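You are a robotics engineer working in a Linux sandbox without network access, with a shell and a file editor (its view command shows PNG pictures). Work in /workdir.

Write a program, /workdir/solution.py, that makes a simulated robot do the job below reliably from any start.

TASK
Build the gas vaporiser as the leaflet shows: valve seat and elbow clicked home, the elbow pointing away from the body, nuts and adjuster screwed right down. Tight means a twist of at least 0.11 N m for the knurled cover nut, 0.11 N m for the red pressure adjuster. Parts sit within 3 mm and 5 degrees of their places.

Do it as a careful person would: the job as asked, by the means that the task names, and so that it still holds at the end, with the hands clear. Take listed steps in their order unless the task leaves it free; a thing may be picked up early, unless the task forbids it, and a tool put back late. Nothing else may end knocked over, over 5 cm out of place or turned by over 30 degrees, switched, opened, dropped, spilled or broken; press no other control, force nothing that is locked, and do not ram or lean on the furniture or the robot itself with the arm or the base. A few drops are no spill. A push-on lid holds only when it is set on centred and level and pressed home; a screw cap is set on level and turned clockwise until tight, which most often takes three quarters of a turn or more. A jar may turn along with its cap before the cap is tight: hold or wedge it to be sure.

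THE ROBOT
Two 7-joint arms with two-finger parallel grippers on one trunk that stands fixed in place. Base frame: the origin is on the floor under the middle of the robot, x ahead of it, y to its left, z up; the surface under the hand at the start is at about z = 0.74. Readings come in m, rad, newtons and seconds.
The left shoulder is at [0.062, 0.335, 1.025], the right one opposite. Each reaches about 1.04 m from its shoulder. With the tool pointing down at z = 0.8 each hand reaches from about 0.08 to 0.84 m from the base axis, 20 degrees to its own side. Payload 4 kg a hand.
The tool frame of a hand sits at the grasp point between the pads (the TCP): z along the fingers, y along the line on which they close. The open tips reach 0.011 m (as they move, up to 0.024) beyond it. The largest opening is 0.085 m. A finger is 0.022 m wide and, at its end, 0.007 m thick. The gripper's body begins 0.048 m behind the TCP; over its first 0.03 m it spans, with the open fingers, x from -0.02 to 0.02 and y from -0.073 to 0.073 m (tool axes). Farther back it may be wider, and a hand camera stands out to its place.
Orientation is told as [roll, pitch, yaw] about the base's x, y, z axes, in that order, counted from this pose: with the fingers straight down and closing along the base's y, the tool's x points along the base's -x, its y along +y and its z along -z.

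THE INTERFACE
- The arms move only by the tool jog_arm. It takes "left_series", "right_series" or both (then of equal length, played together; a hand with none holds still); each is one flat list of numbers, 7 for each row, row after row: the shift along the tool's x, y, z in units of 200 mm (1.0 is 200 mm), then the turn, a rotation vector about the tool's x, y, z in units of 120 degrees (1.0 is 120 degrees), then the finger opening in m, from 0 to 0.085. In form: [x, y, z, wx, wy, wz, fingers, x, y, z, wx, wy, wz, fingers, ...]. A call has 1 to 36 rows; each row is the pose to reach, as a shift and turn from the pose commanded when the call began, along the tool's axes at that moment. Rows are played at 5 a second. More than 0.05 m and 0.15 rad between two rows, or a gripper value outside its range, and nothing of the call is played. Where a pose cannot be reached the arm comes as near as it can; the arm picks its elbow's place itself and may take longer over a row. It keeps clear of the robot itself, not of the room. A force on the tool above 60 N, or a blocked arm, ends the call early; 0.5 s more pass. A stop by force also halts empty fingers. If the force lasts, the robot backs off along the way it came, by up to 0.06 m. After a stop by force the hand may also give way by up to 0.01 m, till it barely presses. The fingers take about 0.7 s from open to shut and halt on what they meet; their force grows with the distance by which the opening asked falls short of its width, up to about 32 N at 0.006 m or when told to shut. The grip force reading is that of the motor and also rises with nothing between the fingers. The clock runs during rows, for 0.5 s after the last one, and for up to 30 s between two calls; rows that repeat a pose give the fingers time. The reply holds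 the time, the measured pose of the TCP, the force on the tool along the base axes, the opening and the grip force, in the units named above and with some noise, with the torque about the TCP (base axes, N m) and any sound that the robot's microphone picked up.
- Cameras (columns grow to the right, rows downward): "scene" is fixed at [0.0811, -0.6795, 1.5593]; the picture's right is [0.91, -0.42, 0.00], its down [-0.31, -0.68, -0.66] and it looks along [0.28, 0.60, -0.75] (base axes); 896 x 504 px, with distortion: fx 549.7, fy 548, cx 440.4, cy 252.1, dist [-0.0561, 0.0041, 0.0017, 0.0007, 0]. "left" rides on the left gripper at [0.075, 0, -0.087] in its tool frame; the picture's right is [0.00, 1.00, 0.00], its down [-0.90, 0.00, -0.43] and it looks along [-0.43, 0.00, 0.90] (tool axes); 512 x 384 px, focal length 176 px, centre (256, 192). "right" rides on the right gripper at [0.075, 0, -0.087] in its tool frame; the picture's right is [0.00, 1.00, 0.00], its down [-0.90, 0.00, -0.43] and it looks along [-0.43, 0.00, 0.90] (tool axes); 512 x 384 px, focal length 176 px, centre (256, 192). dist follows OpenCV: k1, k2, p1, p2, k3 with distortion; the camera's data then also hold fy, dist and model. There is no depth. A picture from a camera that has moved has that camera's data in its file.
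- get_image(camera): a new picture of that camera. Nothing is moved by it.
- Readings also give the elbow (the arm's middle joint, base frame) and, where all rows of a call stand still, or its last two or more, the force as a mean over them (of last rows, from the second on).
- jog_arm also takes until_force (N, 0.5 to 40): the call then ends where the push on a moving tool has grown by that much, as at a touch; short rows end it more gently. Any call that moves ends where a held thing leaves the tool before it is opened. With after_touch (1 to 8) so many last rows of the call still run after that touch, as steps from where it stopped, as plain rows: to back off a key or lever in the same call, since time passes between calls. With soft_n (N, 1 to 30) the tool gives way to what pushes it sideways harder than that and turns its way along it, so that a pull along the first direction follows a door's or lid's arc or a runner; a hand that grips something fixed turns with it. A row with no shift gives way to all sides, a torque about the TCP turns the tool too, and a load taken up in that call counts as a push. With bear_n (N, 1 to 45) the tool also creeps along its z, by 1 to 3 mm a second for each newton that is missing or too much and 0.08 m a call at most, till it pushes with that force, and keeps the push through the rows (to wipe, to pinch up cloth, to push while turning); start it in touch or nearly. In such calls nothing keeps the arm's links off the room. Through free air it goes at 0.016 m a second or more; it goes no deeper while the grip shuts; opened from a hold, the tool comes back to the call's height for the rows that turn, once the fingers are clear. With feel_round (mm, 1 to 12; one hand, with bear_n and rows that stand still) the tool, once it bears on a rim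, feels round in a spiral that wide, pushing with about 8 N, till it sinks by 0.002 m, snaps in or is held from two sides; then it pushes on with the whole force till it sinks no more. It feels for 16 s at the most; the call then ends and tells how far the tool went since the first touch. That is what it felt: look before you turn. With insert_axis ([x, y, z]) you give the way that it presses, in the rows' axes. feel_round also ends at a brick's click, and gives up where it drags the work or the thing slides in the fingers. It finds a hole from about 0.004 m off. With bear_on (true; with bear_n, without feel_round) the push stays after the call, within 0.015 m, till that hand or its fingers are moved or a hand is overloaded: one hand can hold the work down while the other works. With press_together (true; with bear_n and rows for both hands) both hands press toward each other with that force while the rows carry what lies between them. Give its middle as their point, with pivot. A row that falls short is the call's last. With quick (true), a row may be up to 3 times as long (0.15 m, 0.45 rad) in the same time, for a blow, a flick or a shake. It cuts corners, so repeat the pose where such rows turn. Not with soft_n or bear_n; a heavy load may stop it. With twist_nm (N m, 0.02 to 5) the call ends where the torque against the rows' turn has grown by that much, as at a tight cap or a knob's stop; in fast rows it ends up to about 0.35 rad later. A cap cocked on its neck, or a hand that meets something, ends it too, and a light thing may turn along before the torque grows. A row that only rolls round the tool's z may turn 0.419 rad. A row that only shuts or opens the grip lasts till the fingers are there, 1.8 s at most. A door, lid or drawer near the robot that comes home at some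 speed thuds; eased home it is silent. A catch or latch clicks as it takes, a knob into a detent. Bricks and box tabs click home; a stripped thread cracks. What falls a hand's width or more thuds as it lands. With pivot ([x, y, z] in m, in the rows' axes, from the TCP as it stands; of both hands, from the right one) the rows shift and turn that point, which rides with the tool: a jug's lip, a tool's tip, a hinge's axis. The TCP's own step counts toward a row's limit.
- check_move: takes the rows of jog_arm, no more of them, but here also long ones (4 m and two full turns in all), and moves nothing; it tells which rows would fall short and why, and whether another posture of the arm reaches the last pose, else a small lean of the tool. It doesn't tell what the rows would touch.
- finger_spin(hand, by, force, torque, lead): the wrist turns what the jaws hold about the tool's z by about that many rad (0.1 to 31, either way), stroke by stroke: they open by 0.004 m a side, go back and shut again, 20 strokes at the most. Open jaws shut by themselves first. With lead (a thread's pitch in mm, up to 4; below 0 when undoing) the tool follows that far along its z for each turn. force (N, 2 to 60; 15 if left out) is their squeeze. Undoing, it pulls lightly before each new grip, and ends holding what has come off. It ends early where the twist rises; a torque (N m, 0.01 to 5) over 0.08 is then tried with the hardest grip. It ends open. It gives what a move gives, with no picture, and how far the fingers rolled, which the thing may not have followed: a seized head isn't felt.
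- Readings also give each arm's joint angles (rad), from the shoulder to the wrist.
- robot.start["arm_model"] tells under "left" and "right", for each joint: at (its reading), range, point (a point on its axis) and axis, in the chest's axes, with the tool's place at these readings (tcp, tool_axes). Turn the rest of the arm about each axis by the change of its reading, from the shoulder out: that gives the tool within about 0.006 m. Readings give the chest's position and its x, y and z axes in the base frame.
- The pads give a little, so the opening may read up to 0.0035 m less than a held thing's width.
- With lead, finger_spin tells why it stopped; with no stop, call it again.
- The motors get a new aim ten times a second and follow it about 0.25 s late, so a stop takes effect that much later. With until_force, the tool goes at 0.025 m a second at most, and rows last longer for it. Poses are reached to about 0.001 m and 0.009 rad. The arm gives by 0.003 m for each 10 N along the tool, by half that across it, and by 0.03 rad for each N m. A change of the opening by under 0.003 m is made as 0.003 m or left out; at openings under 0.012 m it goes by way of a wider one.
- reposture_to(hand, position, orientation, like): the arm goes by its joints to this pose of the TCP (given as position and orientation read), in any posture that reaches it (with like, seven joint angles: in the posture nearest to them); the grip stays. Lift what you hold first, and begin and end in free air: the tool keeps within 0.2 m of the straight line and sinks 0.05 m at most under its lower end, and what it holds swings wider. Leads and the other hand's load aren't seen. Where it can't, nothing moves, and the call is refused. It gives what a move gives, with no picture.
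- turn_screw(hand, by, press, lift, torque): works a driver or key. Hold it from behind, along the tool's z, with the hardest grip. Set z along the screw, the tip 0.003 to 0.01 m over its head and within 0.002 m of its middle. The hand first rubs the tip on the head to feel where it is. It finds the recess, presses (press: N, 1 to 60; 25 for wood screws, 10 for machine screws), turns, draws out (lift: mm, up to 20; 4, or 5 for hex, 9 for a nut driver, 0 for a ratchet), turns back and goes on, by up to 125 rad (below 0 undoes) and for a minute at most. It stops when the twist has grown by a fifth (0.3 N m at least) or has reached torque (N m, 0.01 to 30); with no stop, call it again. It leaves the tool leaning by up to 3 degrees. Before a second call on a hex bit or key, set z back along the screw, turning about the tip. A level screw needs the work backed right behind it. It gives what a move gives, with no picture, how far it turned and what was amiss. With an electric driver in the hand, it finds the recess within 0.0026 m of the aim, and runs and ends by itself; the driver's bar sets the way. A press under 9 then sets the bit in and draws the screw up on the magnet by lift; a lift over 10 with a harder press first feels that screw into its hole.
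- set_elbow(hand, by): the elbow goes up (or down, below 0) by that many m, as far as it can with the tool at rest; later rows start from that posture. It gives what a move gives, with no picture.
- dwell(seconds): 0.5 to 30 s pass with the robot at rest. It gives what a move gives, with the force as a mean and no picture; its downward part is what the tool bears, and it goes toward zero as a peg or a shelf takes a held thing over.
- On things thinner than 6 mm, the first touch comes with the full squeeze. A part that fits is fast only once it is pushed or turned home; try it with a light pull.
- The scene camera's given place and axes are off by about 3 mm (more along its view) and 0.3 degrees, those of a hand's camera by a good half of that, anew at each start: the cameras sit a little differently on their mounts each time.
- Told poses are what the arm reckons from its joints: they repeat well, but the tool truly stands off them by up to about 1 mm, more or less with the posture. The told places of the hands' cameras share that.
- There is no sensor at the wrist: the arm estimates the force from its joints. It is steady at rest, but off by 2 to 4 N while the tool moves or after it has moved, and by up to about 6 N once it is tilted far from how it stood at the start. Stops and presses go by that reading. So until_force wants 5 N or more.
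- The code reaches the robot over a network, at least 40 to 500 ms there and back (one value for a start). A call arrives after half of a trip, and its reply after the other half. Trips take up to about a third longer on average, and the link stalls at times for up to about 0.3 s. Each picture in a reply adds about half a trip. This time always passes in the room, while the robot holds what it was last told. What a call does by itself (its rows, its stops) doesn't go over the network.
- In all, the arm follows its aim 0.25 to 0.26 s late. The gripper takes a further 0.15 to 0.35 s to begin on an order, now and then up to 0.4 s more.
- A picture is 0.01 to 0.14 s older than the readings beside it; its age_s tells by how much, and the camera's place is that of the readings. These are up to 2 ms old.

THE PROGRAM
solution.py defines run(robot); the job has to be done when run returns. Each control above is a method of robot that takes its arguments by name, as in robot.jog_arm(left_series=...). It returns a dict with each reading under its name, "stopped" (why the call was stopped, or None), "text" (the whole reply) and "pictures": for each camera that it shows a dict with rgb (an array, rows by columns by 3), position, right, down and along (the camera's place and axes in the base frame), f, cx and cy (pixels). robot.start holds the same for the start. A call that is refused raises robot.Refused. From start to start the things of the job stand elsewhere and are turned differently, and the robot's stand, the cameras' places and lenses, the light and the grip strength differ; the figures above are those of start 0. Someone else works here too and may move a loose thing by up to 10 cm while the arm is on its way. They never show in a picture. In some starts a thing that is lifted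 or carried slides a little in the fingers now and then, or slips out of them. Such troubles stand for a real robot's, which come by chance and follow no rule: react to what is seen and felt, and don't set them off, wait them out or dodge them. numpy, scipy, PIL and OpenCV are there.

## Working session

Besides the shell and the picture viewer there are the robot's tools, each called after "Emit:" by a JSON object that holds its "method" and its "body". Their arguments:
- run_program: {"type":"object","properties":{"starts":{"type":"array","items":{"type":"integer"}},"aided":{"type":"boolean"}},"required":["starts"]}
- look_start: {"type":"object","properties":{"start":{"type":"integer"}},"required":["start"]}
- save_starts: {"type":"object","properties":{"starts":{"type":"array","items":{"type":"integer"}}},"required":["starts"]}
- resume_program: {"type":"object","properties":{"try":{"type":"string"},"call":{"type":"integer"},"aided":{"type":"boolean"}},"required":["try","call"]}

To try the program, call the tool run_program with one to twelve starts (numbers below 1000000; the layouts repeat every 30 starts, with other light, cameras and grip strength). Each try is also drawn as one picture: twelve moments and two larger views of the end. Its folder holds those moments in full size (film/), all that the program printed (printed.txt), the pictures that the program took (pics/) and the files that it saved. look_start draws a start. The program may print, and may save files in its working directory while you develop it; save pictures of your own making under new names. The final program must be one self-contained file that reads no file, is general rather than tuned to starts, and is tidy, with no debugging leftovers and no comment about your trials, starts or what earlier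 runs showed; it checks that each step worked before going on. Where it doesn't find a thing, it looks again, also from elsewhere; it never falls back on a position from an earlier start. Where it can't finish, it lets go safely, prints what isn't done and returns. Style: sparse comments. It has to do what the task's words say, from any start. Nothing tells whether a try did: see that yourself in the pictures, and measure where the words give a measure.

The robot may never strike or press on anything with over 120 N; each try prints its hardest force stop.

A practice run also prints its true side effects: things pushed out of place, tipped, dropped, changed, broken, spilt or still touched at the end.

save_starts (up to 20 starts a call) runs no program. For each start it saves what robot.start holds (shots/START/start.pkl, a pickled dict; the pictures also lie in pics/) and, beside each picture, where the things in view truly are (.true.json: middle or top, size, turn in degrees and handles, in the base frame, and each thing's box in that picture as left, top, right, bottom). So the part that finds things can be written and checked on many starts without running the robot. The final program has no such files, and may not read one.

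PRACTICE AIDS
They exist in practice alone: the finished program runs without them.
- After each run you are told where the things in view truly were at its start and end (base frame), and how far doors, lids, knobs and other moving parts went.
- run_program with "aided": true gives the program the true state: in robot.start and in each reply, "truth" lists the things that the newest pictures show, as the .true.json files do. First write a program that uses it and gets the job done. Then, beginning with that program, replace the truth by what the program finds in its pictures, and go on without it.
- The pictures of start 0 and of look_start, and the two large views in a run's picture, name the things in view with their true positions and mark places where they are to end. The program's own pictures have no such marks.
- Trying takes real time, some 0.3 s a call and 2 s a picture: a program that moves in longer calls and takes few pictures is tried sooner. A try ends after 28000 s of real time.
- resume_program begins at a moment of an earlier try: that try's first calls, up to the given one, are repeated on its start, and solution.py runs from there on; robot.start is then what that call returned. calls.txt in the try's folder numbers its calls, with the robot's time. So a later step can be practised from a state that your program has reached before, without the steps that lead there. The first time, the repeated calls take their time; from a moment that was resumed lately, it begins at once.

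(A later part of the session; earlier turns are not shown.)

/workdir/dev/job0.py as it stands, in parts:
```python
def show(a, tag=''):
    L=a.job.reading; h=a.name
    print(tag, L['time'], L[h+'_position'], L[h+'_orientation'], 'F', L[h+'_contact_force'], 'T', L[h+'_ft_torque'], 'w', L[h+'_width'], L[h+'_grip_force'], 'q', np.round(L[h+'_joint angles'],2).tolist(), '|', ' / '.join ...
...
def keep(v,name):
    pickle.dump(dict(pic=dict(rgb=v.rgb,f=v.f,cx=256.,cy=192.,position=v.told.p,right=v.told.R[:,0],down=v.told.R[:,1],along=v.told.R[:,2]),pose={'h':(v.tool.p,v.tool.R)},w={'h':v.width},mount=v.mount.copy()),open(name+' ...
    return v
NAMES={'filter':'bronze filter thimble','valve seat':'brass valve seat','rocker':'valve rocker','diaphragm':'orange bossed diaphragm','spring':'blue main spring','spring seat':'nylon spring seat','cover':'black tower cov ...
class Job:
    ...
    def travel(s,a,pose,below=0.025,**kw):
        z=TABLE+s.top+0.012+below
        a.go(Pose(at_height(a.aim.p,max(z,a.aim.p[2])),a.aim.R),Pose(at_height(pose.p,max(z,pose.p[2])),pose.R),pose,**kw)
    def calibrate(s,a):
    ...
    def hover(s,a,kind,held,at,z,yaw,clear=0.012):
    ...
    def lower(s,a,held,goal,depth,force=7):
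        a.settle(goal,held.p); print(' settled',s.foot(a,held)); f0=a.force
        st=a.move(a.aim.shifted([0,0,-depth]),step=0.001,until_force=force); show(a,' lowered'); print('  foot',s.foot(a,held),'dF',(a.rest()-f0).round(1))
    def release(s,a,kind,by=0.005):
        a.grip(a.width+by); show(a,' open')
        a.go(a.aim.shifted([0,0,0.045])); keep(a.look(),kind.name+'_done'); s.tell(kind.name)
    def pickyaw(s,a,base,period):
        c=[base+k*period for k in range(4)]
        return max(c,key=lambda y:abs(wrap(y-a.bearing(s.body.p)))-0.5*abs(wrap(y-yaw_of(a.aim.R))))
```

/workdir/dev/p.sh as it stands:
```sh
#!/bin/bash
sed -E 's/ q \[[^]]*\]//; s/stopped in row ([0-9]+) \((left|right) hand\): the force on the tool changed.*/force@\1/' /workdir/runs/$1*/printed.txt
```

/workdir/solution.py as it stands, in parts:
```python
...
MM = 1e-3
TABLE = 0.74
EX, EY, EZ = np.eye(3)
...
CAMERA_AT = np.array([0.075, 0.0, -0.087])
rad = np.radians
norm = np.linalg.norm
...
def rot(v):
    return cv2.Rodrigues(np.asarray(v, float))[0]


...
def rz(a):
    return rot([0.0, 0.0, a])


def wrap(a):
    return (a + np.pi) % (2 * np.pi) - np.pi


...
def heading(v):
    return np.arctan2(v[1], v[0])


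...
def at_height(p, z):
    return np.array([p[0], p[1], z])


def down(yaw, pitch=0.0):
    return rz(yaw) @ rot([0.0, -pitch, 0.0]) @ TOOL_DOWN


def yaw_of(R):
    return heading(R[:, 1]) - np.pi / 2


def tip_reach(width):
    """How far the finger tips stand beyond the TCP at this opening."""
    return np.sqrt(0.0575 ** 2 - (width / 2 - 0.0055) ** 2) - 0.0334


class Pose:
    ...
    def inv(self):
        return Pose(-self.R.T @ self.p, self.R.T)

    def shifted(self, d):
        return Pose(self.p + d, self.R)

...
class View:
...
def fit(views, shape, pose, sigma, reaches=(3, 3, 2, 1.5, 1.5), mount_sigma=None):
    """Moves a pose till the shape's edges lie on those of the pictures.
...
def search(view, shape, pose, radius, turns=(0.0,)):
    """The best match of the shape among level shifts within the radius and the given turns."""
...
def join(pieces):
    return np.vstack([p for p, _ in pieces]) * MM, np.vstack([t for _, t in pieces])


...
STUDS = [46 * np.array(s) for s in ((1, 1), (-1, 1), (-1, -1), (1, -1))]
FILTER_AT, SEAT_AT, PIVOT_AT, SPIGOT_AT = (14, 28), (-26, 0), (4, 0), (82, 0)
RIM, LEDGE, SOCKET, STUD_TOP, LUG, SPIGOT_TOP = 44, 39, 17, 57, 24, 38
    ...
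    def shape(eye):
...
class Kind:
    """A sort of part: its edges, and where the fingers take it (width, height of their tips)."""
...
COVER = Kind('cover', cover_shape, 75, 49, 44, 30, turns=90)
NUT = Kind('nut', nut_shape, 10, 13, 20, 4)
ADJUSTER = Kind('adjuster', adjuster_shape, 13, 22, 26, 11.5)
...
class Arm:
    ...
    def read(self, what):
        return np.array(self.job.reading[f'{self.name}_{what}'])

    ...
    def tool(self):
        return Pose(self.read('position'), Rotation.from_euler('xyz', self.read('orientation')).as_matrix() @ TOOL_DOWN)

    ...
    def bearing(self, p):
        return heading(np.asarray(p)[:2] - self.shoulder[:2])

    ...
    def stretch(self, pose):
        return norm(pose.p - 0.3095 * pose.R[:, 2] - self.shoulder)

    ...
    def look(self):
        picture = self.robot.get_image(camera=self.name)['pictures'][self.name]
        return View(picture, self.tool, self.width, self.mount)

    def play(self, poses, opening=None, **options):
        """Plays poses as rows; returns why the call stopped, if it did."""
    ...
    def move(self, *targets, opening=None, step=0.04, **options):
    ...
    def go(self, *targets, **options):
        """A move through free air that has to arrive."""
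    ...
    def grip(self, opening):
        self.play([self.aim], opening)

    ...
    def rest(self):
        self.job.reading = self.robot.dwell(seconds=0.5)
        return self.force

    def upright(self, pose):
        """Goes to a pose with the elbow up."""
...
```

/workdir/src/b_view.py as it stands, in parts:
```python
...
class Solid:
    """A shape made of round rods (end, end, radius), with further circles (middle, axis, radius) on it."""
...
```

View /workdir/start0/pics/000_scene.png

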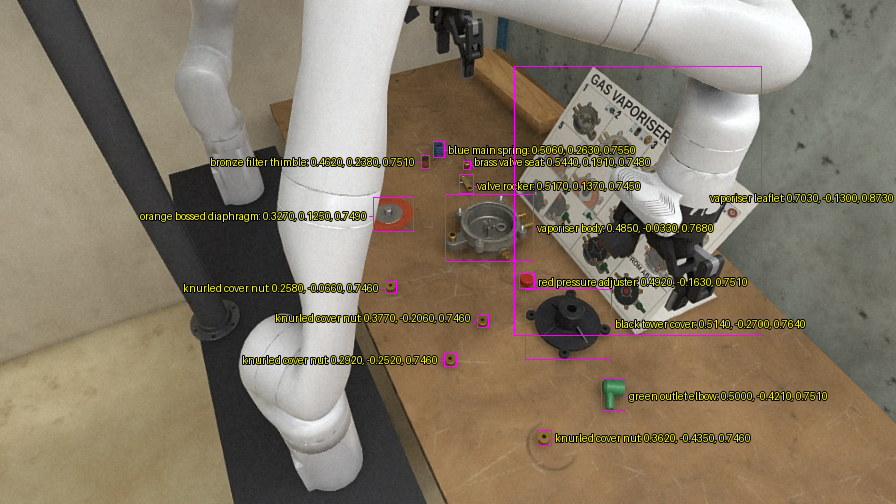

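```bash
cd /workdir && ls shots/0 shots/0/pics runs/010_start1 runs/010_start1/pics | head -80; cat shots/0/pics/000_scene.true.json | head -c 3000; bash dev/p.sh 010
```

```text
runs/010_start1:
adj.pkl
adjuster_held.pkl
adjuster_hover.pkl
adjuster_top.pkl
cal_right180.pkl
cal_right270.pkl
cal_right90.pkl
calls.txt
cover_done.pkl
cover_held.pkl
cover_hover.pkl
cover_top.pkl
film
film.png
nut0.pkl
nut1.pkl
nut_held.pkl
nut_hover.pkl
nut_top.pkl
pics
printed.txt
solution.py

runs/010_start1/pics:
000_left.json
000_left.png
000_right.json
000_right.png
000_scene.json
000_scene.png
005_right.json
005_right.png
008_right.json
008_right.png
010_right.json
010_right.png
013_right.json
013_right.png
019_right.json
019_right.png
021_right.json
021_right.png
030_right.json
030_right.png
032_right.json
032_right.png
038_right.json
038_right.png
041_right.json
041_right.png
061_right.json
061_right.png
064_right.json
064_right.png
070_right.json
070_right.png
072_right.json
072_right.png
088_right.json
088_right.png
091_right.json
091_right.png
096_right.json
096_right.png
098_right.json
098_right.png
113_right.json
113_right.png

shots/0:
pics
start.pkl

shots/0/pics:
000_left.json
000_left.png
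000_left.true.json
000_right.json
000_right.png
{"time_s": 0.0, "things": [{"name": "vaporiser body", "centre": [0.485, -0.033, 0.768], "size": [0.186, 0.139, 0.057], "yaw": 178.0, "tilt": 0, "foot_top_z": [0.74, 0.797], "box": [445, 194, 533, 261]}, {"name": "bronze filter thimble", "centre": [0.462, 0.238, 0.751], "size": [0.016, 0.016, 0.023], "yaw": -157.0, "tilt": 0, "foot_top_z": [0.74, 0.763], "box": [421, 155, 429, 168]}, {"name": "valve rocker", "centre": [0.517, 0.137, 0.745], "size": [0.055, 0.026, 0.011], "yaw": 85.0, "tilt": 0, "foot_top_z": [0.74, 0.751], "box": [459, 174, 473, 193]}, {"name": "orange bossed diaphragm", "centre": [0.327, 0.125, 0.749], "size": [0.104, 0.104, 0.017], "yaw": -73.0, "tilt": 0, "foot_top_z": [0.74, 0.757], "box": [373, 197, 413, 231]}, {"name": "blue main spring", "centre": [0.506, 0.263, 0.755], "size": [0.026, 0.026, 0.03], "yaw": 131.0, "tilt": 0, "foot_top_z": [0.74, 0.77], "box": [433, 141, 444, 157]}, {"name": "nylon spring seat", "centre": [0.34, 0.285, 0.747], "size": [0.027, 0.027, 0.014], "yaw": -82.0, "tilt": 0, "foot_top_z": [0.74, 0.754]}, {"name": "black tower cover", "centre": [0.514, -0.27, 0.764], "size": [0.116, 0.116, 0.049], "yaw": -84.0, "tilt": 0, "foot_top_z": [0.74, 0.789], "box": [525, 289, 611, 359]}, {"name": "brass valve seat", "centre": [0.544, 0.191, 0.748], "size": [0.016, 0.016, 0.016], "yaw": -170.0, "tilt": 0, "foot_top_z": [0.74, 0.756], "box": [463, 161, 470, 169]}, {"name": "knurled cover nut", "centre": [0.258, -0.066, 0.746], "size": [0.02, 0.02, 0.013], "yaw": 60.0, "tilt": 0, "foot_top_z": [0.74, 0.753], "box": [385, 281, 396, 293]}, {"name": "knurled cover nut", "centre": [0.292, -0.252, 0.746], "size": [0.02, 0.02, 0.013], "yaw": 112.0, "tilt": 0, "foot_top_z": [0.74, 0.753], "box": [444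, 353, 456, 366]}, {"name": "knurled cover nut", "centre": [0.377, -0.206, 0.746], "size": [0.02, 0.02, 0.013], "yaw": -146.0, "tilt": 0, "foot_top_z": [0.74, 0.753], "box": [477, 315, 488, 327]}, {"name": "knurled cover nut", "centre": [0.362, -0.435, 0.746], "size": [0.02, 0.02, 0.013], "yaw": 117.0, "tilt": 0, "foot_top_z": [0.74, 0.753], "box": [537, 430, 551, 445]}, {"name": "red pressure adjuster", "centre": [0.492, -0.163, 0.751], "size": [0.026, 0.026, 0.022], "yaw": -43.0, "tilt": 0, "foot_top_z": [0.74, 0.762], "box": [519, 273, 534, 288]}, {"name": "green outlet elbow", "centre": [0.5, -0.421, 0.751], "size": [0.049, 0.026, 0.032], "yaw": -121.0, "tilt": 90, "foot_top_z": [0.734, 0.768], "box": [601, 378, 625, 410]}, {"name": "vaporiser leaflet", "centre": [0.703, -0.13, 0.873], "size": [0.42, 0.193, 0.265], "yaw": -89.0, "tilt": 0, "foot_top_z": [0.74, 1.005], "box": [514, 66, 761, 335]}]}cal right [ 4.36598096e-01 -7.32901559e-05  7.40000000e-01] -90.0380971908037 0.5651959180831909 0.9361702127659575 [0.08 0.38 0.35] [0.28 0.03 0.01]
cover seen [ 0.4848 -0.2084  0.74  ] [0.484, -0.209, 0.764] 0.61 0.9
 down 26.1 [0.4849, -0.2081, 0.7917] [0.0, 0.004, -1.47] F [-0.3, 1.2, 0.9] T [-0.18, -0.03, 0.2] w 0.0605 0.0 | 
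 grip 28.1 [0.4847, -0.2083, 0.792] [0.0, 0.004, -1.47] F [-0.5, 1.1, 1.1] T [-0.25, 0.09, 0.08] w 0.044 43.5 | 
 held [-0.31  0.   52.  ] [-0.47  0.09 51.46] 0.7
 hover held [-0.41 -0.06 53.17] 0.76 body [0. 0. 0.] 0.0 0.0
 settled [ 0.2   0.18 59.34]
 lowered 36.2 [0.437, 0.0003, 0.8486] [0.0, 0.0, -1.574] F [1.4, 1.3, -1.1] T [-0.31, 0.27, 0.02] w 0.044 43.6 | force@7
  foot [ 0.1   0.49 57.14] dF [ 0.6 -0.5  0.8]
 open 38.6 [0.4371, 0.0004, 0.8489] [0.0, 0.0, -1.574] F [1.3, 1.3, 0.8] T [-0.33, 0.28, 0.07] w 0.0544 0.1 | 
   truth vaporiser body [0.448, -0.004, 0.768] -90.0 0 [0.74, 0.797] in body [ 3.9 11.4 28. ]
   truth black tower cover [0.436, 0.0, 0.806] -90.0 0 [0.781, 0.83] in body [-0.1 -0.6 66. ]
nut seen [ 0.3045 -0.1818  0.74  ] [0.304, -0.182, 0.746] 0.55 0.98
 down 46.4 [0.3044, -0.1821, 0.7675] [-0.002, -0.002, -1.568] F [0.3, 0.1, 1.2] T [-0.05, 0.01, 0.2] w 0.0365 0.1 | 
 grip 48.0 [0.3042, -0.1821, 0.7673] [-0.002, -0.002, -1.568] F [0.0, -0.1, 1.2] T [-0.05, -0.04, 0.24] w 0.0184 43.4 | 
 held [ 0.38  0.   27.3 ] [-0.17  0.71 27.34] 0.92
 hover held [-0.85  0.55 27.27] 0.91 body [-1.88 -0.13 -0.25] -0.17 0.78
 settled [ 45.64 -45.95  58.36]
 lowered 59.8 [0.3882, -0.0465, 0.8235] [0.0, -0.001, -0.492] F [0.3, 1.9, 0.4] T [-0.4, -0.13, -0.1] w 0.0184 44.2 | force@8
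  foot [ 45.94 -45.85  56.16] dF [ 0.1 -0.2 -0.2]
   truth vaporiser body [0.447, -0.005, 0.768] -90.0 0 [0.74, 0.797]   truth black tower cover [0.435, -0.001, 0.806] -90.0 0 [0.781, 0.83]   truth knurled cover nut [0.389, -0.047, 0.803] -5.0 0 [0.796, 0.809]
 turn 62.5 [0.3885, -0.0462, 0.8235] [0.0, -0.002, -0.911] F [-0.9, 2.0, 1.5] T [-0.43, -0.1, -0.03] w 0.0184 44.0 | stopped in row 3 (right hand): the torque grew by the amount asked; the commanded pose is now the measured one
  foot [ 45.91 -45.36  56.16]
   truth vaporiser body [0.447, -0.005, 0.768] -90.0 0 [0.74, 0.797]   truth black tower cover [0.435, -0.001, 0.806] -90.0 0 [0.781, 0.83]   truth knurled cover nut [0.389, -0.047, 0.802] -29.0 0 [0.796, 0.809]
 turn 65.1 [0.3892, -0.0461, 0.8233] [0.0, -0.002, -1.566] F [-0.6, 0.8, 1.0] T [-0.15, 0.0, 0.08] w 0.0184 43.9 | stopped in row 4 (right hand): the torque grew by the amount asked; the commanded pose is now the measured one
  foot [ 46.28 -44.64  55.96]
   truth vaporiser body [0.447, -0.005, 0.768] -90.0 0 [0.74, 0.797]   truth black tower cover [0.435, -0.001, 0.806] -90.0 0 [0.781, 0.83]   truth knurled cover nut [0.389, -0.047, 0.802] -67.0 0 [0.796, 0.809]
 spin 87.4 [0.3892, -0.047, 0.8228] [0.003, 0.002, 1.587] F [1.8, 1.2, -1.1] T [0.06, 0.16, 0.1] w 0.0285 0.0 | fingers rolled: 6.283 / strokes: 3
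  foot [ 46.87 -46.14  55.46]
   truth vaporiser body [0.446, -0.005, 0.768] -90.0 0 [0.74, 0.797]   truth black tower cover [0.435, -0.001, 0.806] -90.0 0 [0.781, 0.83]   truth knurled cover nut [0.389, -0.047, 0.801] -66.0 0 [0.795, 0.808]
 spin 119.2 [0.3891, -0.047, 0.822] [0.003, -0.003, 1.59] F [0.2, 1.2, 0.0] T [-0.07, 0.15, 0.08] w 0.0285 0.1 | fingers rolled: 6.283 / strokes: 3
  foot [ 46.74 -46.24  54.66]
   truth vaporiser body [0.446, -0.005, 0.768] -90.0 0 [0.74, 0.797]   truth black tower cover [0.435, -0.001, 0.806] -90.0 0 [0.781, 0.83]   truth knurled cover nut [0.389, -0.047, 0.8] -66.0 0 [0.794, 0.807]
 spin 151.2 [0.3889, -0.0465, 0.8213] [0.002, -0.009, 1.59] F [1.2, 0.7, -0.1] T [-0.23, 0.11, -0.11] w 0.0285 0.0 | fingers rolled: 6.283 / strokes: 3
  foot [ 46.07 -46.42  53.96]
   truth vaporiser body [0.446, -0.005, 0.768] -90.0 0 [0.74, 0.797]   truth black tower cover [0.435, -0.002, 0.806] -90.0 0 [0.781, 0.83]   truth knurled cover nut [0.389, -0.047, 0.799] -66.0 0 [0.793, 0.806]
 spin 182.9 [0.3888, -0.0478, 0.8205] [0.001, -0.01, 1.599] F [1.2, 0.4, -1.4] T [-0.26, 0.25, -0.07] w 0.0285 0.0 | fingers rolled: 6.283 / strokes: 3
  foot [ 47.35 -46.49  53.16]
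   truth vaporiser body [0.446, -0.006, 0.768] -90.0 0 [0.74, 0.797]   truth black tower cover [0.435, -0.002, 0.806] -90.0 0 [0.781, 0.83]   truth knurled cover nut [0.389, -0.047, 0.798] -66.0 0 [0.792, 0.805]
nut seen [ 0.3879 -0.1432  0.74  ] [0.388, -0.143, 0.746] 0.66 0.98
 down 194.1 [0.3873, -0.1428, 0.7683] [-0.004, 0.0, -1.574] F [-0.7, 2.1, 1.7] T [-0.24, -0.07, 0.14] w 0.0365 0.1 | 
 grip 195.5 [0.3872, -0.1429, 0.7681] [-0.003, 0.0, -1.566] F [-0.4, 2.2, 1.3] T [-0.28, 0.08, 0.02] w 0.0192 43.7 | 
 held [-0.27  0.   28.1 ] [-0.75  0.36 28.23] 0.95
 hover held [-1.15  0.4  28.34] 0.85 body [-0.56 -0.87  0.02] 0.09 0.88
 settled [-45.64 -46.24  59.56]
 lowered 208.7 [0.3872, 0.0448, 0.824] [-0.002, 0.004, -0.499] F [0.5, 2.9, 1.4] T [-0.45, 0.07, -0.09] w 0.0189 43.7 | force@8
  foot [-45.74 -46.34  55.76] dF [-0.1  1.4  0.7]
   truth vaporiser body [0.446, -0.006, 0.768] -90.0 0 [0.74, 0.797]   truth black tower cover [0.434, -0.002, 0.806] -90.0 0 [0.781, 0.83]   truth knurled cover nut [0.388, 0.044, 0.803] -53.0 0 [0.796, 0.809]
 spin 257.8 [0.3881, 0.0435, 0.8216] [0.009, 0.003, -3.07] F [-0.1, 0.7, 0.1] T [-0.19, 0.03, 0.0] w 0.0285 0.0 | fingers rolled: 12.008 / strokes: 5
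  foot [-43.81 -46.77  53.37]
   truth vaporiser body [0.445, -0.006, 0.768] -89.0 0 [0.74, 0.797]   truth black tower cover [0.434, -0.002, 0.806] -89.0 0 [0.781, 0.83]   truth knurled cover nut [0.388, 0.044, 0.801] -19.0 0 [0.794, 0.807]
 spin 306.4 [0.3869, 0.043, 0.8204] [0.002, 0.005, 0.632] F [0.0, 1.8, 0.1] T [-0.23, 0.23, 0.03] w 0.0285 0.1 | fingers rolled: 12.008 / strokes: 5
  foot [-44.67 -47.1   52.16]
   truth vaporiser body [0.445, -0.006, 0.768] -89.0 0 [0.74, 0.797]   truth black tower cover [0.434, -0.002, 0.806] -89.0 0 [0.781, 0.83]   truth knurled cover nut [0.387, 0.043, 0.799] 14.0 0 [0.792, 0.805]
 spin 364.3 [0.3871, 0.0428, 0.82] [0.016, 0.002, 1.199] F [0.2, 1.4, -0.9] T [-0.38, 0.03, 0.1] w 0.0285 0.1 | fingers rolled: 12.008 / strokes: 5
  foot [-44.72 -47.65  51.77]
   truth vaporiser body [0.445, -0.006, 0.768] -89.0 0 [0.74, 0.797]   truth black tower cover [0.434, -0.003, 0.806] -89.0 0 [0.781, 0.83]   truth knurled cover nut [0.386, 0.043, 0.797] 46.0 0 [0.79, 0.803]
adjuster seen [ 0.5731 -0.0349  0.74  ] [0.573, -0.035, 0.751] 0.54 0.68
 down 376.6 [0.5729, -0.0358, 0.7752] [0.002, -0.002, -1.573] F [-0.1, 0.9, 1.6] T [-0.13, 0.0, -0.09] w 0.0424 0.0 | 
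 grip 378.5 [0.5729, -0.0357, 0.7754] [0.002, -0.002, -1.573] F [-0.3, 0.8, 1.3] T [-0.12, -0.02, -0.09] w 0.0256 43.9 | 
 held [ 0.86  0.   35.4 ] [ 0.5  -0.54 35.22] 0.5
 hover held [ 0.39 -0.87 35.19] 0.46 body [-0.92 -1.55 -0.41] 1.34 0.76
 settled [9.000e-02 3.000e-02 9.358e+01]
 lowered 387.8 [0.4341, -0.0025, 0.8657] [0.0, 0.0, -0.492] F [0.5, 0.5, 0.7] T [-0.15, 0.16, 0.14] w 0.0256 43.7 | force@8
  foot [ 0.13  0.16 90.48] dF [ 0.4 -0.2 -0.4]
   truth vaporiser body [0.445, -0.006, 0.768] -89.0 0 [0.74, 0.797]   truth black tower cover [0.433, -0.002, 0.806] -89.0 0 [0.781, 0.83]   truth red pressure adjuster [0.433, -0.002, 0.838] 95.0 0 [0.827, 0.849]
 spin 411.9 [0.4341, -0.0026, 0.8642] [0.003, -0.002, 2.655] F [-1.1, 1.6, 0.1] T [-0.32, -0.1, -0.01] w 0.0384 0.1 | fingers rolled: 6.283 / strokes: 3
  foot [-0.16  1.44 88.97]
   truth vaporiser body [0.445, -0.006, 0.768] -89.0 0 [0.74, 0.797]   truth black tower cover [0.433, -0.002, 0.806] -89.0 0 [0.781, 0.83]   truth red pressure adjuster [0.433, -0.002, 0.837] 96.0 0 [0.826, 0.848]
 spin 444.8 [0.4338, -0.0027, 0.8635] [0.004, -0.005, 2.653] F [0.8, 0.8, -0.5] T [-0.29, 0.24, 0.14] w 0.0384 0.1 | fingers rolled: 6.283 / strokes: 4
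  foot [-0.09  1.03 88.27]
   truth vaporiser body [0.445, -0.006, 0.768] -89.0 0 [0.74, 0.797]   truth black tower cover [0.433, -0.002, 0.806] -89.0 0 [0.781, 0.83]   truth red pressure adjuster [0.433, -0.002, 0.835] 96.0 0 [0.824, 0.846]
 spin 477.7 [0.4332, -0.0026, 0.8627] [-0.005, -0.014, 2.655] F [-0.3, 1.5, 0.0] T [-0.29, -0.09, -0.03] w 0.0384 0.1 | fingers rolled: 6.283 / strokes: 4
  foot [-0.64  0.31 87.48]
   truth vaporiser body [0.445, -0.006, 0.768] -89.0 0 [0.74, 0.797]   truth black tower cover [0.433, -0.002, 0.806] -89.0 0 [0.781, 0.83]   truth red pressure adjuster [0.433, -0.002, 0.834] 97.0 0 [0.823, 0.845]
 spin 518.9 [0.4344, -0.0021, 0.8617] [-0.007, -0.012, 2.7] F [-0.7, 1.6, -0.1] T [-0.38, -0.02, 0.08] w 0.0384 0.0 | fingers rolled: 5.707 / strokes: 5 / stopped: the twist at the wrist rose to the torque asked for
  foot [-1.16  1.58 86.48]
   truth vaporiser body [0.445, -0.006, 0.768] -91.0 0 [0.74, 0.797]   truth black tower cover [0.434, -0.002, 0.806] -91.0 0 [0.781, 0.83]   truth red pressure adjuster [0.434, -0.002, 0.832] 98.0 0 [0.821, 0.843]
```

```bash
cd /workdir && cat > dev/e8.py <<'EOF'
ELBOW_SOLID=Solid([((0,0,0),(0,0,28.5),12.9),((0,0,21.7),(36,0,21.7),6.1)],
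    [((0,0,0),EZ,12.9),((0,0,0),EZ,9.3),((0,0,28.5),EZ,12.9),((0,0,32),EZ,9),((36,0,21.7),EX,4.8)]+[((x,0,21.7),EX,6.4) for x in (18.5,24.7,31)])
def posed(shape,offset):
    def f(eye):
        P,T=shape(offset.inv()@eye); return offset@P,T@offset.R.T
    return f
ELBOW=Kind('elbow',ELBOW_SOLID,13,32,26,14,turns=360)
def near(s,a,tag=''):
    T=s.robot.get_image(camera=a.name)['truth']
    print('   ',tag,' | '.join(f"{t['name'].split()[-1]} {t['centre']} {t['yaw']} {t['tilt']} {t['foot_top_z']}" for t in T if 'body' in t['name'] or norm(np.array(t['centre'][:2])-a.tool.p[:2])<0.025))
def series(a,rows,**kw):
    ser=[]
    for dz,ang,w in rows: ser+=[0,0,dz/0.2,0,0,ang/rad(120),w]
    a.job.reading=a.robot.jog_arm(**{a.name+'_series':[float(v) for v in ser]},**kw)
    a.opening=rows[-1][2]
    a.aim=a.tool if a.job.reading['stopped'] or 'bear_n' in kw else a.aim@Pose([0,0,rows[-1][0]],rz(rows[-1][1]))
def stroke(a,w,lead,n=12):
    d=lead*n*0.41/2/np.pi
    rows=[(0,0,w-0.003)]+[(d*(i+1)/n,0.41*(i+1),w-0.003) for i in range(n)]+[(d,0.41*n,w-0.003),(d,0.41*n,w+0.008)]+[(d,0.41*(n-1-i),w+0.008) for i in range(n)]
    series(a,rows)
def torques(s,a,tag):
    T=[]
    for i in range(4): a.rest(); T.append(s.reading[a.name+'_ft_torque'][2])
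    print('    Tz',tag,T)
def threads(s):
    robot=s.robot; a=s.right
    held=s.pick(a,COVER)
    yaw=s.pickyaw(a,s.body.yaw-(Pose([0,0,0],down(0))@held).yaw,np.pi/2)
    s.lower(a,held,s.hover(a,COVER,held,(0,0),STUD_TOP+2,yaw),0.02); s.release(a,COVER,0.01)
    s.stage='covered'; s.top=0.092
    s.note=lambda T:None
    for kind,at,z,lead,n in ((NUT,STUDS[3],STUD_TOP+2,0.001,7),(ADJUSTER,(0,0),93,0.0015,4)):
        held=s.pick(a,kind,i=0)
        y=a.bearing(s.body@(np.r_[at,0]*MM))+rad(325)
        s.lower(a,held,s.hover(a,kind,held,at,z,y),0.012); near(s,a)
        for k in range(n):
            stroke(a,kind.width,lead); show(a,' stroke'); near(s,a)
        for tq in (0.11,0.11,0.16,0.22,0.3):
            s.reading=robot.finger_spin(hand='right',by=6.28,force=20,torque=tq,lead=lead/MM); show(a,f' spin {tq}'); near(s,a)
        a.aim=a.tool; a.opening=a.width
        a.go(Pose(a.aim.p,down(y)))
        for bear in (0,8,15):
            torques(s,a,'open'); a.grip(0); torques(s,a,'shut')
            if bear: a.play([a.aim]*8,bear_n=bear); torques(s,a,'borne')
            for j in range(2):
                series(a,[(0,0.03*(i+1),0) for i in range(10)]+[(0,0.3,0)]*2,**({'bear_n':bear} if bear else {})); show(a,f' hard {bear}'); near(s,a); torques(s,a,'turned')
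            a.grip(kind.width+0.008); a.aim=a.tool; show(a,' open'); near(s,a)
        torques(s,a,'open')
        a.go(a.aim.shifted([0,0,0.05])); keep(a.look(),kind.name+'_done')
def elbow(s):
    a=s.right; t=s.truth[NAMES['elbow']][0]
    R=down(rad(-90)); c=at_height(t['centre'],TABLE)
    s.travel(a,Pose(c+[0,0,0.17]-R@CAMERA_AT,R),opening=0.07)
    v=keep(a.look(),'elbow_lying')
    res=[]
    for side in (1,-1):
        R0=rot([0,rad(9),0])@rot([side*np.pi/2,0,0])
        off=Pose(np.array([0,0,0.0129])-at_height(R0@[0.011,0,0.016],0),R0)
        sh=posed(ELBOW_SOLID,off)
        p,sc=search(v,sh,Pose(c),0.006,rad(np.arange(0,360,6)))
        p,share=fit([v],sh,p,[3e-3,3e-3,0,0,0,0.1]); print(side,p.p,np.degrees(p.yaw),sc,share)
        res.append((share,p@off))
    e=max(res,key=lambda r:r[0])[1]
    u=e.R[:,2]; th=rad(30)
    z=-np.cos(th)*EZ-np.sin(th)*u; x=-np.sin(th)*EZ+np.cos(th)*u
    R=np.c_[x,np.cross(z,x),z]
    g=e@np.array([0.0115,0,0.0217]); tip=tip_reach(0.049)
    foot=at_height(g,TABLE)-u*0.0217
    B=foot+u*0.0285+EZ*0.001
    p=B-R@[0.011,0,tip]
    pick=Pose(p,R); turn=Pose(g)@Pose([0,0,0],rot(np.cross(u,EZ)*np.pi/2))@Pose(-g)
    place=turn@pick; f=(turn@e).p; place=place.shifted([0,0,TABLE-f[2]])
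    print('pick',a.stretch(pick),np.degrees(wrap(yaw_of(R)-a.bearing(p))),'place',a.stretch(place),place.p)
    s.travel(a,pick.shifted([0,0,0.04])); show(a,' above'); keep(a.look(),'elbow_above')
    a.move(pick,until_force=8); show(a,' down'); a.grip(0); show(a,' grip'); near(s,a)
    held=a.tool.inv()@e
    a.go(a.aim.shifted([0,0,0.04])); keep(a.look(),'elbow_lifted')
    best=min(np.arange(0,360,15),key=lambda d:abs(wrap(heading(rz(rad(d))@place.R[:,2])-a.bearing(g)-rad(60))))
    place=Pose(at_height(g,0))@Pose([0,0,0],rz(rad(best)))@Pose(-at_height(g,0))@place
    print('place',a.stretch(place),np.degrees(wrap(yaw_of(place.R)-a.bearing(p))))
    a.go(place.shifted([0,0,0.04])); show(a,' turned'); near(s,a); keep(a.look(),'elbow_turned')
    a.go(place.shifted([0,0,0.004])); a.move(place.shifted([0,0,-0.004]),step=0.001,until_force=6); show(a,' set'); near(s,a)
    e=a.tool@held
    a.grip(0.065); a.go(a.aim.shifted([0,0,0.06])); near(s,a,'stood')
    e=Pose(at_height(e.p,TABLE),rz(e.yaw))
    R=down(rad(-90))
    s.travel(a,Pose(e.p+[0,0,0.17]-R@CAMERA_AT,R),opening=0.044); show(a,' look')
    v=keep(a.look(),'elbow_standing')
    e,sc=search(v,ELBOW_SOLID,e,0.006,rad(np.arange(-12,13,3))); e,share=fit([v],ELBOW_SOLID,e,[3e-3,3e-3,0,0,0,0.1]); print('standing',e.p,np.degrees(e.yaw),sc,share)
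    k=max((0,np.pi),key=lambda k:min(abs(wrap(e.yaw+k-a.bearing(e.p))),abs(wrap(s.body.yaw+k-a.bearing(s.body.p)))))
    R=down(e.yaw+k); p=e.p+[0,0,ELBOW.tips+tip_reach(0.026)]
    s.travel(a,Pose(p+[0,0,0.026],R)); a.move(Pose(p,R),until_force=8); a.grip(0); show(a,' grip')
    held=a.tool.inv()@e
    a.go(a.aim.shifted([0,0,0.02])); keep(a.look(),'elbow_held')
    yaw=s.body.yaw-(Pose([0,0,0],down(0))@held).yaw
    s.lower(a,held,s.hover(a,ELBOW,held,SPIGOT_AT,SPIGOT_TOP+2,yaw),0.02); near(s,a)
    for n in (10,15,20,25):
        a.play([a.aim]*8,bear_n=n); show(a,f' bear {n}'); print(s.foot(a,held)); near(s,a)
    a.grip(0.04); a.aim=a.tool; a.go(a.aim.shifted([0,0,0.03])); near(s,a); keep(a.look(),'elbow_on')
    a.grip(0); a.move(a.aim.shifted([0,0,-0.03]),until_force=6); show(a,' touch')
    for n in (20,28,35):
        a.play([a.aim]*8,bear_n=n); show(a,f' press {n}'); near(s,a)
    a.go(a.aim.shifted([0,0,0.04])); near(s,a); keep(a.look(),'elbow_done')
def run(robot):
    s=Job(robot); L,R=s.left,s.right
    L.upright(Pose([0.35,0.45,1.0],down(rad(90))))
    R.upright(Pose([0.4,-0.2,1.0],down(rad(-90))))
    t=s.truth['vaporiser body'][0]; Z=rz(rad(t['yaw']))
    s.body=Pose(at_height(t['centre'],TABLE)-Z@[0.003,0.0115,0],Z)
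    s.calibrate(R)
    if abs(s.body.p[0]-0.4366)<0.003: threads(s)
    else: elbow(s)
EOF
cat src/[a-d]_*.py dev/job0.py dev/e8.py > solution.py; python -c "import ast;ast.parse(open('solution.py').read())"
```

```text
(no output)
```

Emit:
{"method": "run_program", "body": {"starts": [1,0,3], "aided": true}}

```text
start 1: the program ran to its end; ended at 528 s after 272 calls; force stops 0; side effects: none; picture: runs/011_start1/film.png
truly, at the start (base frame, m): vaporiser body middle [0.448, -0.004, 0.768], turned -90.0 degrees; bronze filter thimble middle [0.272, -0.048, 0.751], turned 56.0 degrees; valve rocker middle [0.406, 0.218, 0.745], turned -125.0 degrees; orange bossed diaphragm middle [0.509, 0.211, 0.749], turned 81.0 degrees; blue main spring middle [0.41, 0.134, 0.755], turned -27.0 degrees; nylon spring seat middle [0.412, 0.324, 0.747], turned -174.0 degrees; black tower cover middle [0.484, -0.209, 0.764], turned -84.0 degrees; brass valve seat middle [0.584, 0.057, 0.748], turned 25.0 degrees; knurled cover nut middle [0.304, -0.182, 0.746], turned -67.0 degrees; knurled cover nut middle [0.388, -0.143, 0.746], turned -122.0 degrees; knurled cover nut middle [0.305, -0.245, 0.746], turned -7.0 degrees; knurled cover nut middle [0.402, -0.343, 0.746], turned 136.0 degrees; red pressure adjuster middle [0.573, -0.035, 0.751], turned 34.0 degrees; green outlet elbow middle [0.529, -0.372, 0.751], turned -166.0 degrees; vaporiser leaflet middle [0.727, 0.05, 0.873], turned -92.0 degrees
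truly, at the end (base frame, m): vaporiser body middle [0.467, -0.043, 0.768], turned -122.0 degrees; bronze filter thimble middle [0.28, 0.061, 0.751], turned -92.0 degrees; valve rocker middle [0.406, 0.218, 0.745], turned -125.0 degrees; orange bossed diaphragm middle [0.509, 0.211, 0.749], turned 81.0 degrees; blue main spring middle [0.41, 0.134, 0.755], turned -27.0 degrees; nylon spring seat middle [0.412, 0.324, 0.747], turned -174.0 degrees; black tower cover middle [0.459, -0.034, 0.806], turned -122.0 degrees; brass valve seat middle [0.584, 0.057, 0.748], turned 25.0 degrees; knurled cover nut middle [0.396, -0.048, 0.796], turned -42.0 degrees; knurled cover nut middle [0.504, -0.087, 0.746], turned 74.0 degrees; knurled cover nut middle [0.305, -0.245, 0.746], turned -7.0 degrees; knurled cover nut middle [0.402, -0.343, 0.746], turned 136.0 degrees; red pressure adjuster middle [0.524, 0.192, 0.756], turned -56.0 degrees; green outlet elbow middle [0.529, -0.372, 0.751], turned -166.0 degrees; vaporiser leaflet middle [0.727, 0.05, 0.873], turned -92.0 degrees
0.02]
 hard 0 445.6 [0.4356, -0.0016, 0.8521] [-0.002, 0.002, -0.483] F [-0.4, 1.0, 0.8] T [-0.29, -0.09, 0.14] w 0.0 35.5 q [0.16, 0.91, -1.03, 1.57, 0.84, 1.15, 1.28] | 
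     body [0.471, -0.042, 0.768] -125.0 0 [0.74, 0.797] | adjuster [0.448, 0.0, 0.801] -154.0 0 [0.79, 0.812]
    Tz turned [0.12, 0.13, 0.13, 0.13]
 open 451.7 [0.4356, -0.0017, 0.852] [-0.004, 0.002, -0.483] F [-0.4, 1.0, 0.8] T [-0.29, -0.09, 0.12] w 0.0339 0.0 q [0.16, 0.91, -1.03, 1.57, 0.84, 1.15, 1.28] | 
     body [0.471, -0.042, 0.768] -125.0 0 [0.74, 0.797] | adjuster [0.448, 0.0, 0.801] -154.0 0 [0.79, 0.812]
    Tz open [0.14, 0.13, 0.13, 0.13]
    Tz shut [0.13, 0.12, 0.13, 0.11]
    Tz borne [-0.01, -0.01, 0.0, -0.01]
 hard 8 472.1 [0.4358, 0.0001, 0.8356] [0.007, 0.0, -0.777] F [-1.0, 2.7, 6.5] T [-0.03, -0.06, -0.06] w 0.0 35.0 q [0.2, 0.9, -0.94, 1.6, 0.8, 1.07, 1.0] | 
     body [0.471, -0.042, 0.768] -125.0 0 [0.74, 0.797] | adjuster [0.449, -0.001, 0.801] -171.0 3 [0.789, 0.813]
    Tz turned [-0.06, -0.07, -0.07, -0.05]
 hard 8 479.8 [0.4354, 0.001, 0.8356] [0.004, -0.002, -1.082] F [-0.9, 2.0, 8.7] T [-0.14, 0.18, 0.04] w 0.0 35.0 q [0.23, 0.86, -0.86, 1.6, 0.74, 1.03, 0.74] | 
     body [0.471, -0.042, 0.768] -125.0 0 [0.74, 0.797] | adjuster [0.448, -0.002, 0.802] -173.0 7 [0.789, 0.815]
    Tz turned [0.04, 0.04, 0.04, 0.04]
 open 486.6 [0.4354, 0.0009, 0.8358] [0.004, -0.002, -1.082] F [0.0, 0.8, 0.4] T [-0.27, 0.19, 0.1] w 0.0339 0.1 q [0.23, 0.86, -0.86, 1.6, 0.74, 1.03, 0.74] | 
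     body [0.471, -0.043, 0.768] -125.0 0 [0.74, 0.797] | adjuster [0.458, 0.004, 0.801] -173.0 0 [0.79, 0.812]
    Tz open [0.08, 0.1, 0.1, 0.1]
    Tz shut [0.0, 0.0, 0.0, 0.01]
    Tz borne [-0.07, 0.16, 0.17, 0.17]
 hard 15 506.7 [0.4375, 0.0021, 0.8136] [0.005, -0.002, -1.381] F [0.3, -1.4, 14.0] T [0.01, 0.12, -0.04] w 0.0 33.6 q [0.28, 0.87, -0.76, 1.61, 0.7, 0.96, 0.48] | 
     body [0.471, -0.042, 0.768] -125.0 0 [0.74, 0.797]
    Tz turned [-0.05, -0.05, -0.04, -0.05]
 hard 15 514.5 [0.4385, 0.002, 0.8136] [0.009, 0.002, -1.681] F [2.3, 0.7, 15.2] T [-0.32, 0.12, 0.22] w 0.0 34.0 q [0.32, 0.84, -0.68, 1.61, 0.63, 0.92, 0.23] | 
     body [0.471, -0.042, 0.768] -125.0 0 [0.74, 0.797]
    Tz turned [0.22, 0.23, 0.23, 0.21]
 open 521.0 [0.438, 0.0024, 0.8143] [0.009, 0.002, -1.681] F [0.3, 1.9, 0.4] T [-0.41, 0.1, -0.02] w 0.0339 0.7 q [0.32, 0.83, -0.68, 1.61, 0.63, 0.92, 0.23] | 
     body [0.467, -0.043, 0.768] -122.0 0 [0.74, 0.797]
    Tz open [-0.02, -0.01, -0.02, -0.02]

start 0: the program ran to its end; ended at 105 s after 65 calls; force stops 0; side effects: none; picture: runs/011_start0/film.png
truly, at the start (base frame, m): vaporiser body middle [0.485, -0.033, 0.768], turned 178.0 degrees; bronze filter thimble middle [0.462, 0.238, 0.751], turned -157.0 degrees; valve rocker middle [0.517, 0.137, 0.745], turned 85.0 degrees; orange bossed diaphragm middle [0.327, 0.125, 0.749], turned -73.0 degrees; blue main spring middle [0.506, 0.263, 0.755], turned 131.0 degrees; nylon spring seat middle [0.34, 0.285, 0.747], turned -82.0 degrees; black tower cover middle [0.514, -0.27, 0.764], turned -84.0 degrees; brass valve seat middle [0.544, 0.191, 0.748], turned -170.0 degrees; knurled cover nut middle [0.258, -0.066, 0.746], turned 60.0 degrees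; knurled cover nut middle [0.292, -0.252, 0.746], turned 112.0 degrees; knurled cover nut middle [0.377, -0.206, 0.746], turned -146.0 degrees; knurled cover nut middle [0.362, -0.435, 0.746], turned 117.0 degrees; red pressure adjuster middle [0.492, -0.163, 0.751], turned -43.0 degrees; green outlet elbow middle [0.5, -0.421, 0.751], turned -121.0 degrees; vaporiser leaflet middle [0.703, -0.13, 0.873], turned -89.0 degrees
truly, at the end (base frame, m): vaporiser body middle [0.485, -0.033, 0.768], turned 178.0 degrees; bronze filter thimble middle [0.462, 0.238, 0.751], turned -157.0 degrees; valve rocker middle [0.517, 0.137, 0.745], turned 85.0 degrees; orange bossed diaphragm middle [0.327, 0.125, 0.749], turned -73.0 degrees; blue main spring middle [0.506, 0.263, 0.755], turned 131.0 degrees; nylon spring seat middle [0.34, 0.285, 0.747], turned -82.0 degrees; black tower cover middle [0.514, -0.27, 0.764], turned -84.0 degrees; brass valve seat middle [0.544, 0.191, 0.748], turned -170.0 degrees; knurled cover nut middle [0.258, -0.066, 0.746], turned 60.0 degrees; knurled cover nut middle [0.292, -0.252, 0.746], turned 112.0 degrees; knurled cover nut middle [0.377, -0.206, 0.746], turned -146.0 degrees; knurled cover nut middle [0.362, -0.435, 0.746], turned 117.0 degrees; red pressure adjuster middle [0.492, -0.163, 0.751], turned -43.0 degrees; green outlet elbow middle [0.396, -0.018, 0.78], turned 178.0 degrees; vaporiser leaflet middle [0.703, -0.13, 0.873], turned -89.0 degrees
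8] [0.002, 0.0, 3.11] F [-0.8, -3.0, 11.2] T [-0.18, 0.18, 0.37] w 0.026 32.3 q [0.74, 0.68, 0.01, 1.76, -0.01, 0.7, -0.75] | 
[81.82 -0.39 25.5 ]
     body [0.485, -0.033, 0.768] 178.0 0 [0.74, 0.797] | elbow [0.396, -0.018, 0.781] 178.0 0 [0.765, 0.797]
 bear 15 82.7 [0.4071, -0.0178, 0.8027] [0.002, 0.0, 3.11] F [-1.5, -3.8, 15.0] T [-0.21, 0.21, 0.38] w 0.026 31.7 q [0.74, 0.68, 0.01, 1.76, -0.01, 0.7, -0.75] | 
[81.82 -0.48 25.4 ]
     body [0.485, -0.033, 0.768] 178.0 0 [0.74, 0.797] | elbow [0.396, -0.018, 0.781] 178.0 0 [0.765, 0.797]
 bear 20 85.1 [0.4071, -0.0178, 0.8026] [0.002, 0.002, 3.11] F [-2.6, -4.8, 19.2] T [-0.24, 0.21, 0.38] w 0.026 32.0 q [0.74, 0.68, 0.02, 1.76, -0.01, 0.7, -0.75] | 
[81.75 -0.49 25.3 ]
     body [0.485, -0.033, 0.768] 178.0 0 [0.74, 0.797] | elbow [0.396, -0.017, 0.781] 178.0 0 [0.765, 0.797]
 bear 25 87.6 [0.4072, -0.0179, 0.8016] [0.003, 0.002, 3.109] F [-5.0, -6.0, 23.9] T [-0.32, 0.03, 0.34] w 0.026 31.4 q [0.74, 0.68, 0.02, 1.76, -0.01, 0.7, -0.75] | heard: snap
[81.65 -0.35 24.3 ]
     body [0.485, -0.033, 0.768] 178.0 0 [0.74, 0.797] | elbow [0.396, -0.018, 0.78] 178.0 0 [0.764, 0.796]
     body [0.485, -0.033, 0.768] 178.0 0 [0.74, 0.797] | elbow [0.396, -0.018, 0.78] 178.0 0 [0.764, 0.796]
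 touch 94.8 [0.4067, -0.0185, 0.8202] [0.003, 0.0, 3.11] F [-0.1, -1.4, 1.5] T [0.0, -0.03, 0.4] w 0.0 21.8 q [0.74, 0.65, 0.02, 1.75, -0.01, 0.75, -0.75] | stopped in row 1 (right hand): the force on the tool changed by as much as was asked; the commanded pose now lies on the row's line, as far along as the tool got
 press 20 97.1 [0.4067, -0.0184, 0.8201] [0.002, 0.002, 3.11] F [-4.2, -5.6, 20.3] T [-0.1, 0.1, 0.4] w 0.0 22.3 q [0.74, 0.65, 0.02, 1.75, -0.01, 0.74, -0.75] | 
     body [0.485, -0.033, 0.768] 178.0 0 [0.74, 0.797] | elbow [0.396, -0.018, 0.78] 178.0 0 [0.764, 0.796]
 press 28 99.5 [0.4067, -0.0184, 0.82] [0.002, 0.002, 3.11] F [-6.0, -7.1, 28.2] T [-0.15, 0.13, 0.38] w 0.0 22.0 q [0.74, 0.65, 0.02, 1.75, -0.01, 0.74, -0.75] | 
     body [0.485, -0.033, 0.768] 178.0 0 [0.74, 0.797] | elbow [0.396, -0.018, 0.78] 178.0 0 [0.764, 0.796]
 press 35 102.0 [0.4068, -0.0184, 0.82] [0.0, 0.003, 3.108] F [-7.2, -8.4, 34.1] T [-0.17, 0.18, 0.37] w 0.0 22.0 q [0.74, 0.65, 0.02, 1.75, -0.01, 0.74, -0.75] | 
     body [0.485, -0.033, 0.768] 178.0 0 [0.74, 0.797] | elbow [0.396, -0.018, 0.78] 178.0 0 [0.764, 0.796]
     body [0.485, -0.033, 0.768] 178.0 0 [0.74, 0.797] | elbow [0.396, -0.018, 0.78] 178.0 0 [0.764, 0.796]

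start 3: the program crashed; ended at 53 s after 27 calls; force stops 0; side effects: vr elbow is still touched; picture: runs/011_start3/film.png
truly, at the start (base frame, m): vaporiser body middle [0.514, 0.04, 0.768], turned -92.0 degrees; bronze filter thimble middle [0.609, 0.237, 0.751], turned 152.0 degrees; valve rocker middle [0.659, 0.358, 0.745], turned 72.0 degrees; orange bossed diaphragm middle [0.342, 0.06, 0.749], turned -178.0 degrees; blue main spring middle [0.44, 0.311, 0.755], turned -2.0 degrees; nylon spring seat middle [0.355, 0.239, 0.747], turned -144.0 degrees; black tower cover middle [0.565, -0.167, 0.764], turned 140.0 degrees; brass valve seat middle [0.547, 0.228, 0.748], turned 89.0 degrees; knurled cover nut middle [0.447, -0.095, 0.746], turned 35.0 degrees; knurled cover nut middle [0.348, -0.141, 0.746], turned -16.0 degrees; knurled cover nut middle [0.291, -0.178, 0.746], turned 130.0 degrees; knurled cover nut middle [0.333, -0.266, 0.746], turned -84.0 degrees; red pressure adjuster middle [0.626, -0.007, 0.751], turned -5.0 degrees; green outlet elbow middle [0.468, -0.296, 0.751], turned -59.0 degrees; vaporiser leaflet middle [0.802, 0.062, 0.873], turned -84.0 degrees
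truly, at the end (base frame, m): vaporiser body middle [0.514, 0.04, 0.768], turned -92.0 degrees; bronze filter thimble middle [0.609, 0.237, 0.751], turned 152.0 degrees; valve rocker middle [0.659, 0.358, 0.745], turned 72.0 degrees; orange bossed diaphragm middle [0.342, 0.06, 0.749], turned -178.0 degrees; blue main spring middle [0.44, 0.311, 0.755], turned -2.0 degrees; nylon spring seat middle [0.355, 0.239, 0.747], turned -144.0 degrees; black tower cover middle [0.565, -0.167, 0.764], turned 140.0 degrees; brass valve seat middle [0.547, 0.228, 0.748], turned 89.0 degrees; knurled cover nut middle [0.447, -0.095, 0.746], turned 35.0 degrees; knurled cover nut middle [0.348, -0.141, 0.746], turned -16.0 degrees; knurled cover nut middle [0.291, -0.178, 0.746], turned 130.0 degrees; knurled cover nut middle [0.333, -0.266, 0.746], turned -84.0 degrees; red pressure adjuster middle [0.626, -0.007, 0.751], turned -5.0 degrees; green outlet elbow middle [0.463, -0.31, 0.79], turned 79.0 degrees
cal right [0.50271724 0.04408388 0.74      ] -91.85865625708537 0.5406705141067505 0.9391534391534392 [ 1.39 -0.02 -1.86] [0.18 0.09 0.02]
1 [ 0.46785902 -0.2957533   0.74      ] -60.10571257967789 0.3249468207359314 0.7718446601941747
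-1 [ 0.47044828 -0.29478582  0.74      ] -63.4305557466322 0.17871129512786865 0.36097560975609755
pick 0.2687467185527075 25.33508163654936 place 0.6805856728376954 [ 0.474844   -0.29230732  0.7694088 ]
 above 33.9 [0.4565, -0.3032, 0.8046] [0.002, -0.524, 0.517] F [-0.6, -3.1, -0.3] T [0.34, -0.08, 0.16] w 0.0705 0.0 q [0.17, 0.58, 0.48, 2.46, -1.98, 0.65, -0.5] | 
 down 36.7 [0.4567, -0.3025, 0.7646] [0.002, -0.525, 0.518] F [-0.6, -3.5, 1.2] T [0.46, 0.08, 0.21] w 0.0699 0.1 q [0.18, 0.75, 0.5, 2.47, -2.14, 0.79, -0.35] | 
 grip 38.8 [0.4567, -0.3025, 0.7648] [0.002, -0.525, 0.518] F [-0.7, -3.3, 0.8] T [0.44, 0.09, 0.15] w 0.0491 36.4 q [0.18, 0.75, 0.5, 2.47, -2.14, 0.79, -0.35] | 
     body [0.514, 0.04, 0.768] -92.0 0 [0.74, 0.797] | elbow [0.468, -0.296, 0.751] -59.0 90 [0.734, 0.768]
place 0.3511172371473843 -124.66491836345062
 turned 49.5 [0.4569, -0.3084, 0.8088] [0.002, 0.562, 3.065] F [-2.4, -1.9, 0.9] T [0.16, -0.11, 0.26] w 0.0491 36.0 q [-0.23, 0.61, -0.5, 2.53, -0.67, -0.64, 0.49] | 
     body [0.514, 0.04, 0.768] -92.0 0 [0.74, 0.797] | elbow [0.463, -0.31, 0.791] 77.0 28 [0.768, 0.813]
Traceback (most recent call last):
  File "solution.py", line 721, in run
    else: elbow(s)
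          ~~~~~^^^
  File "solution.py", line 691, in elbow
    a.go(place.shifted([0,0,0.004])); a.move(place.shifted([0,0,-0.004]),step=0.001,until_force=6); show(a,' set'); near(s,a)
    ~~~~^^^^^^^^^^^^^^^^^^^^^^^^^^^^
  File "solution.py", line 494, in go
    raise Failed(f'the {self.name} arm does not reach its pose')
<run_path>.Failed: the right arm does not reach its pose
```

```bash
ls /workdir/runs
```

```text
002_start1
003_start3
004_start3
005_start3
006_start3
007_start3
008_start3
009_start3
010_start1
011_start0
011_start1
011_start3
```

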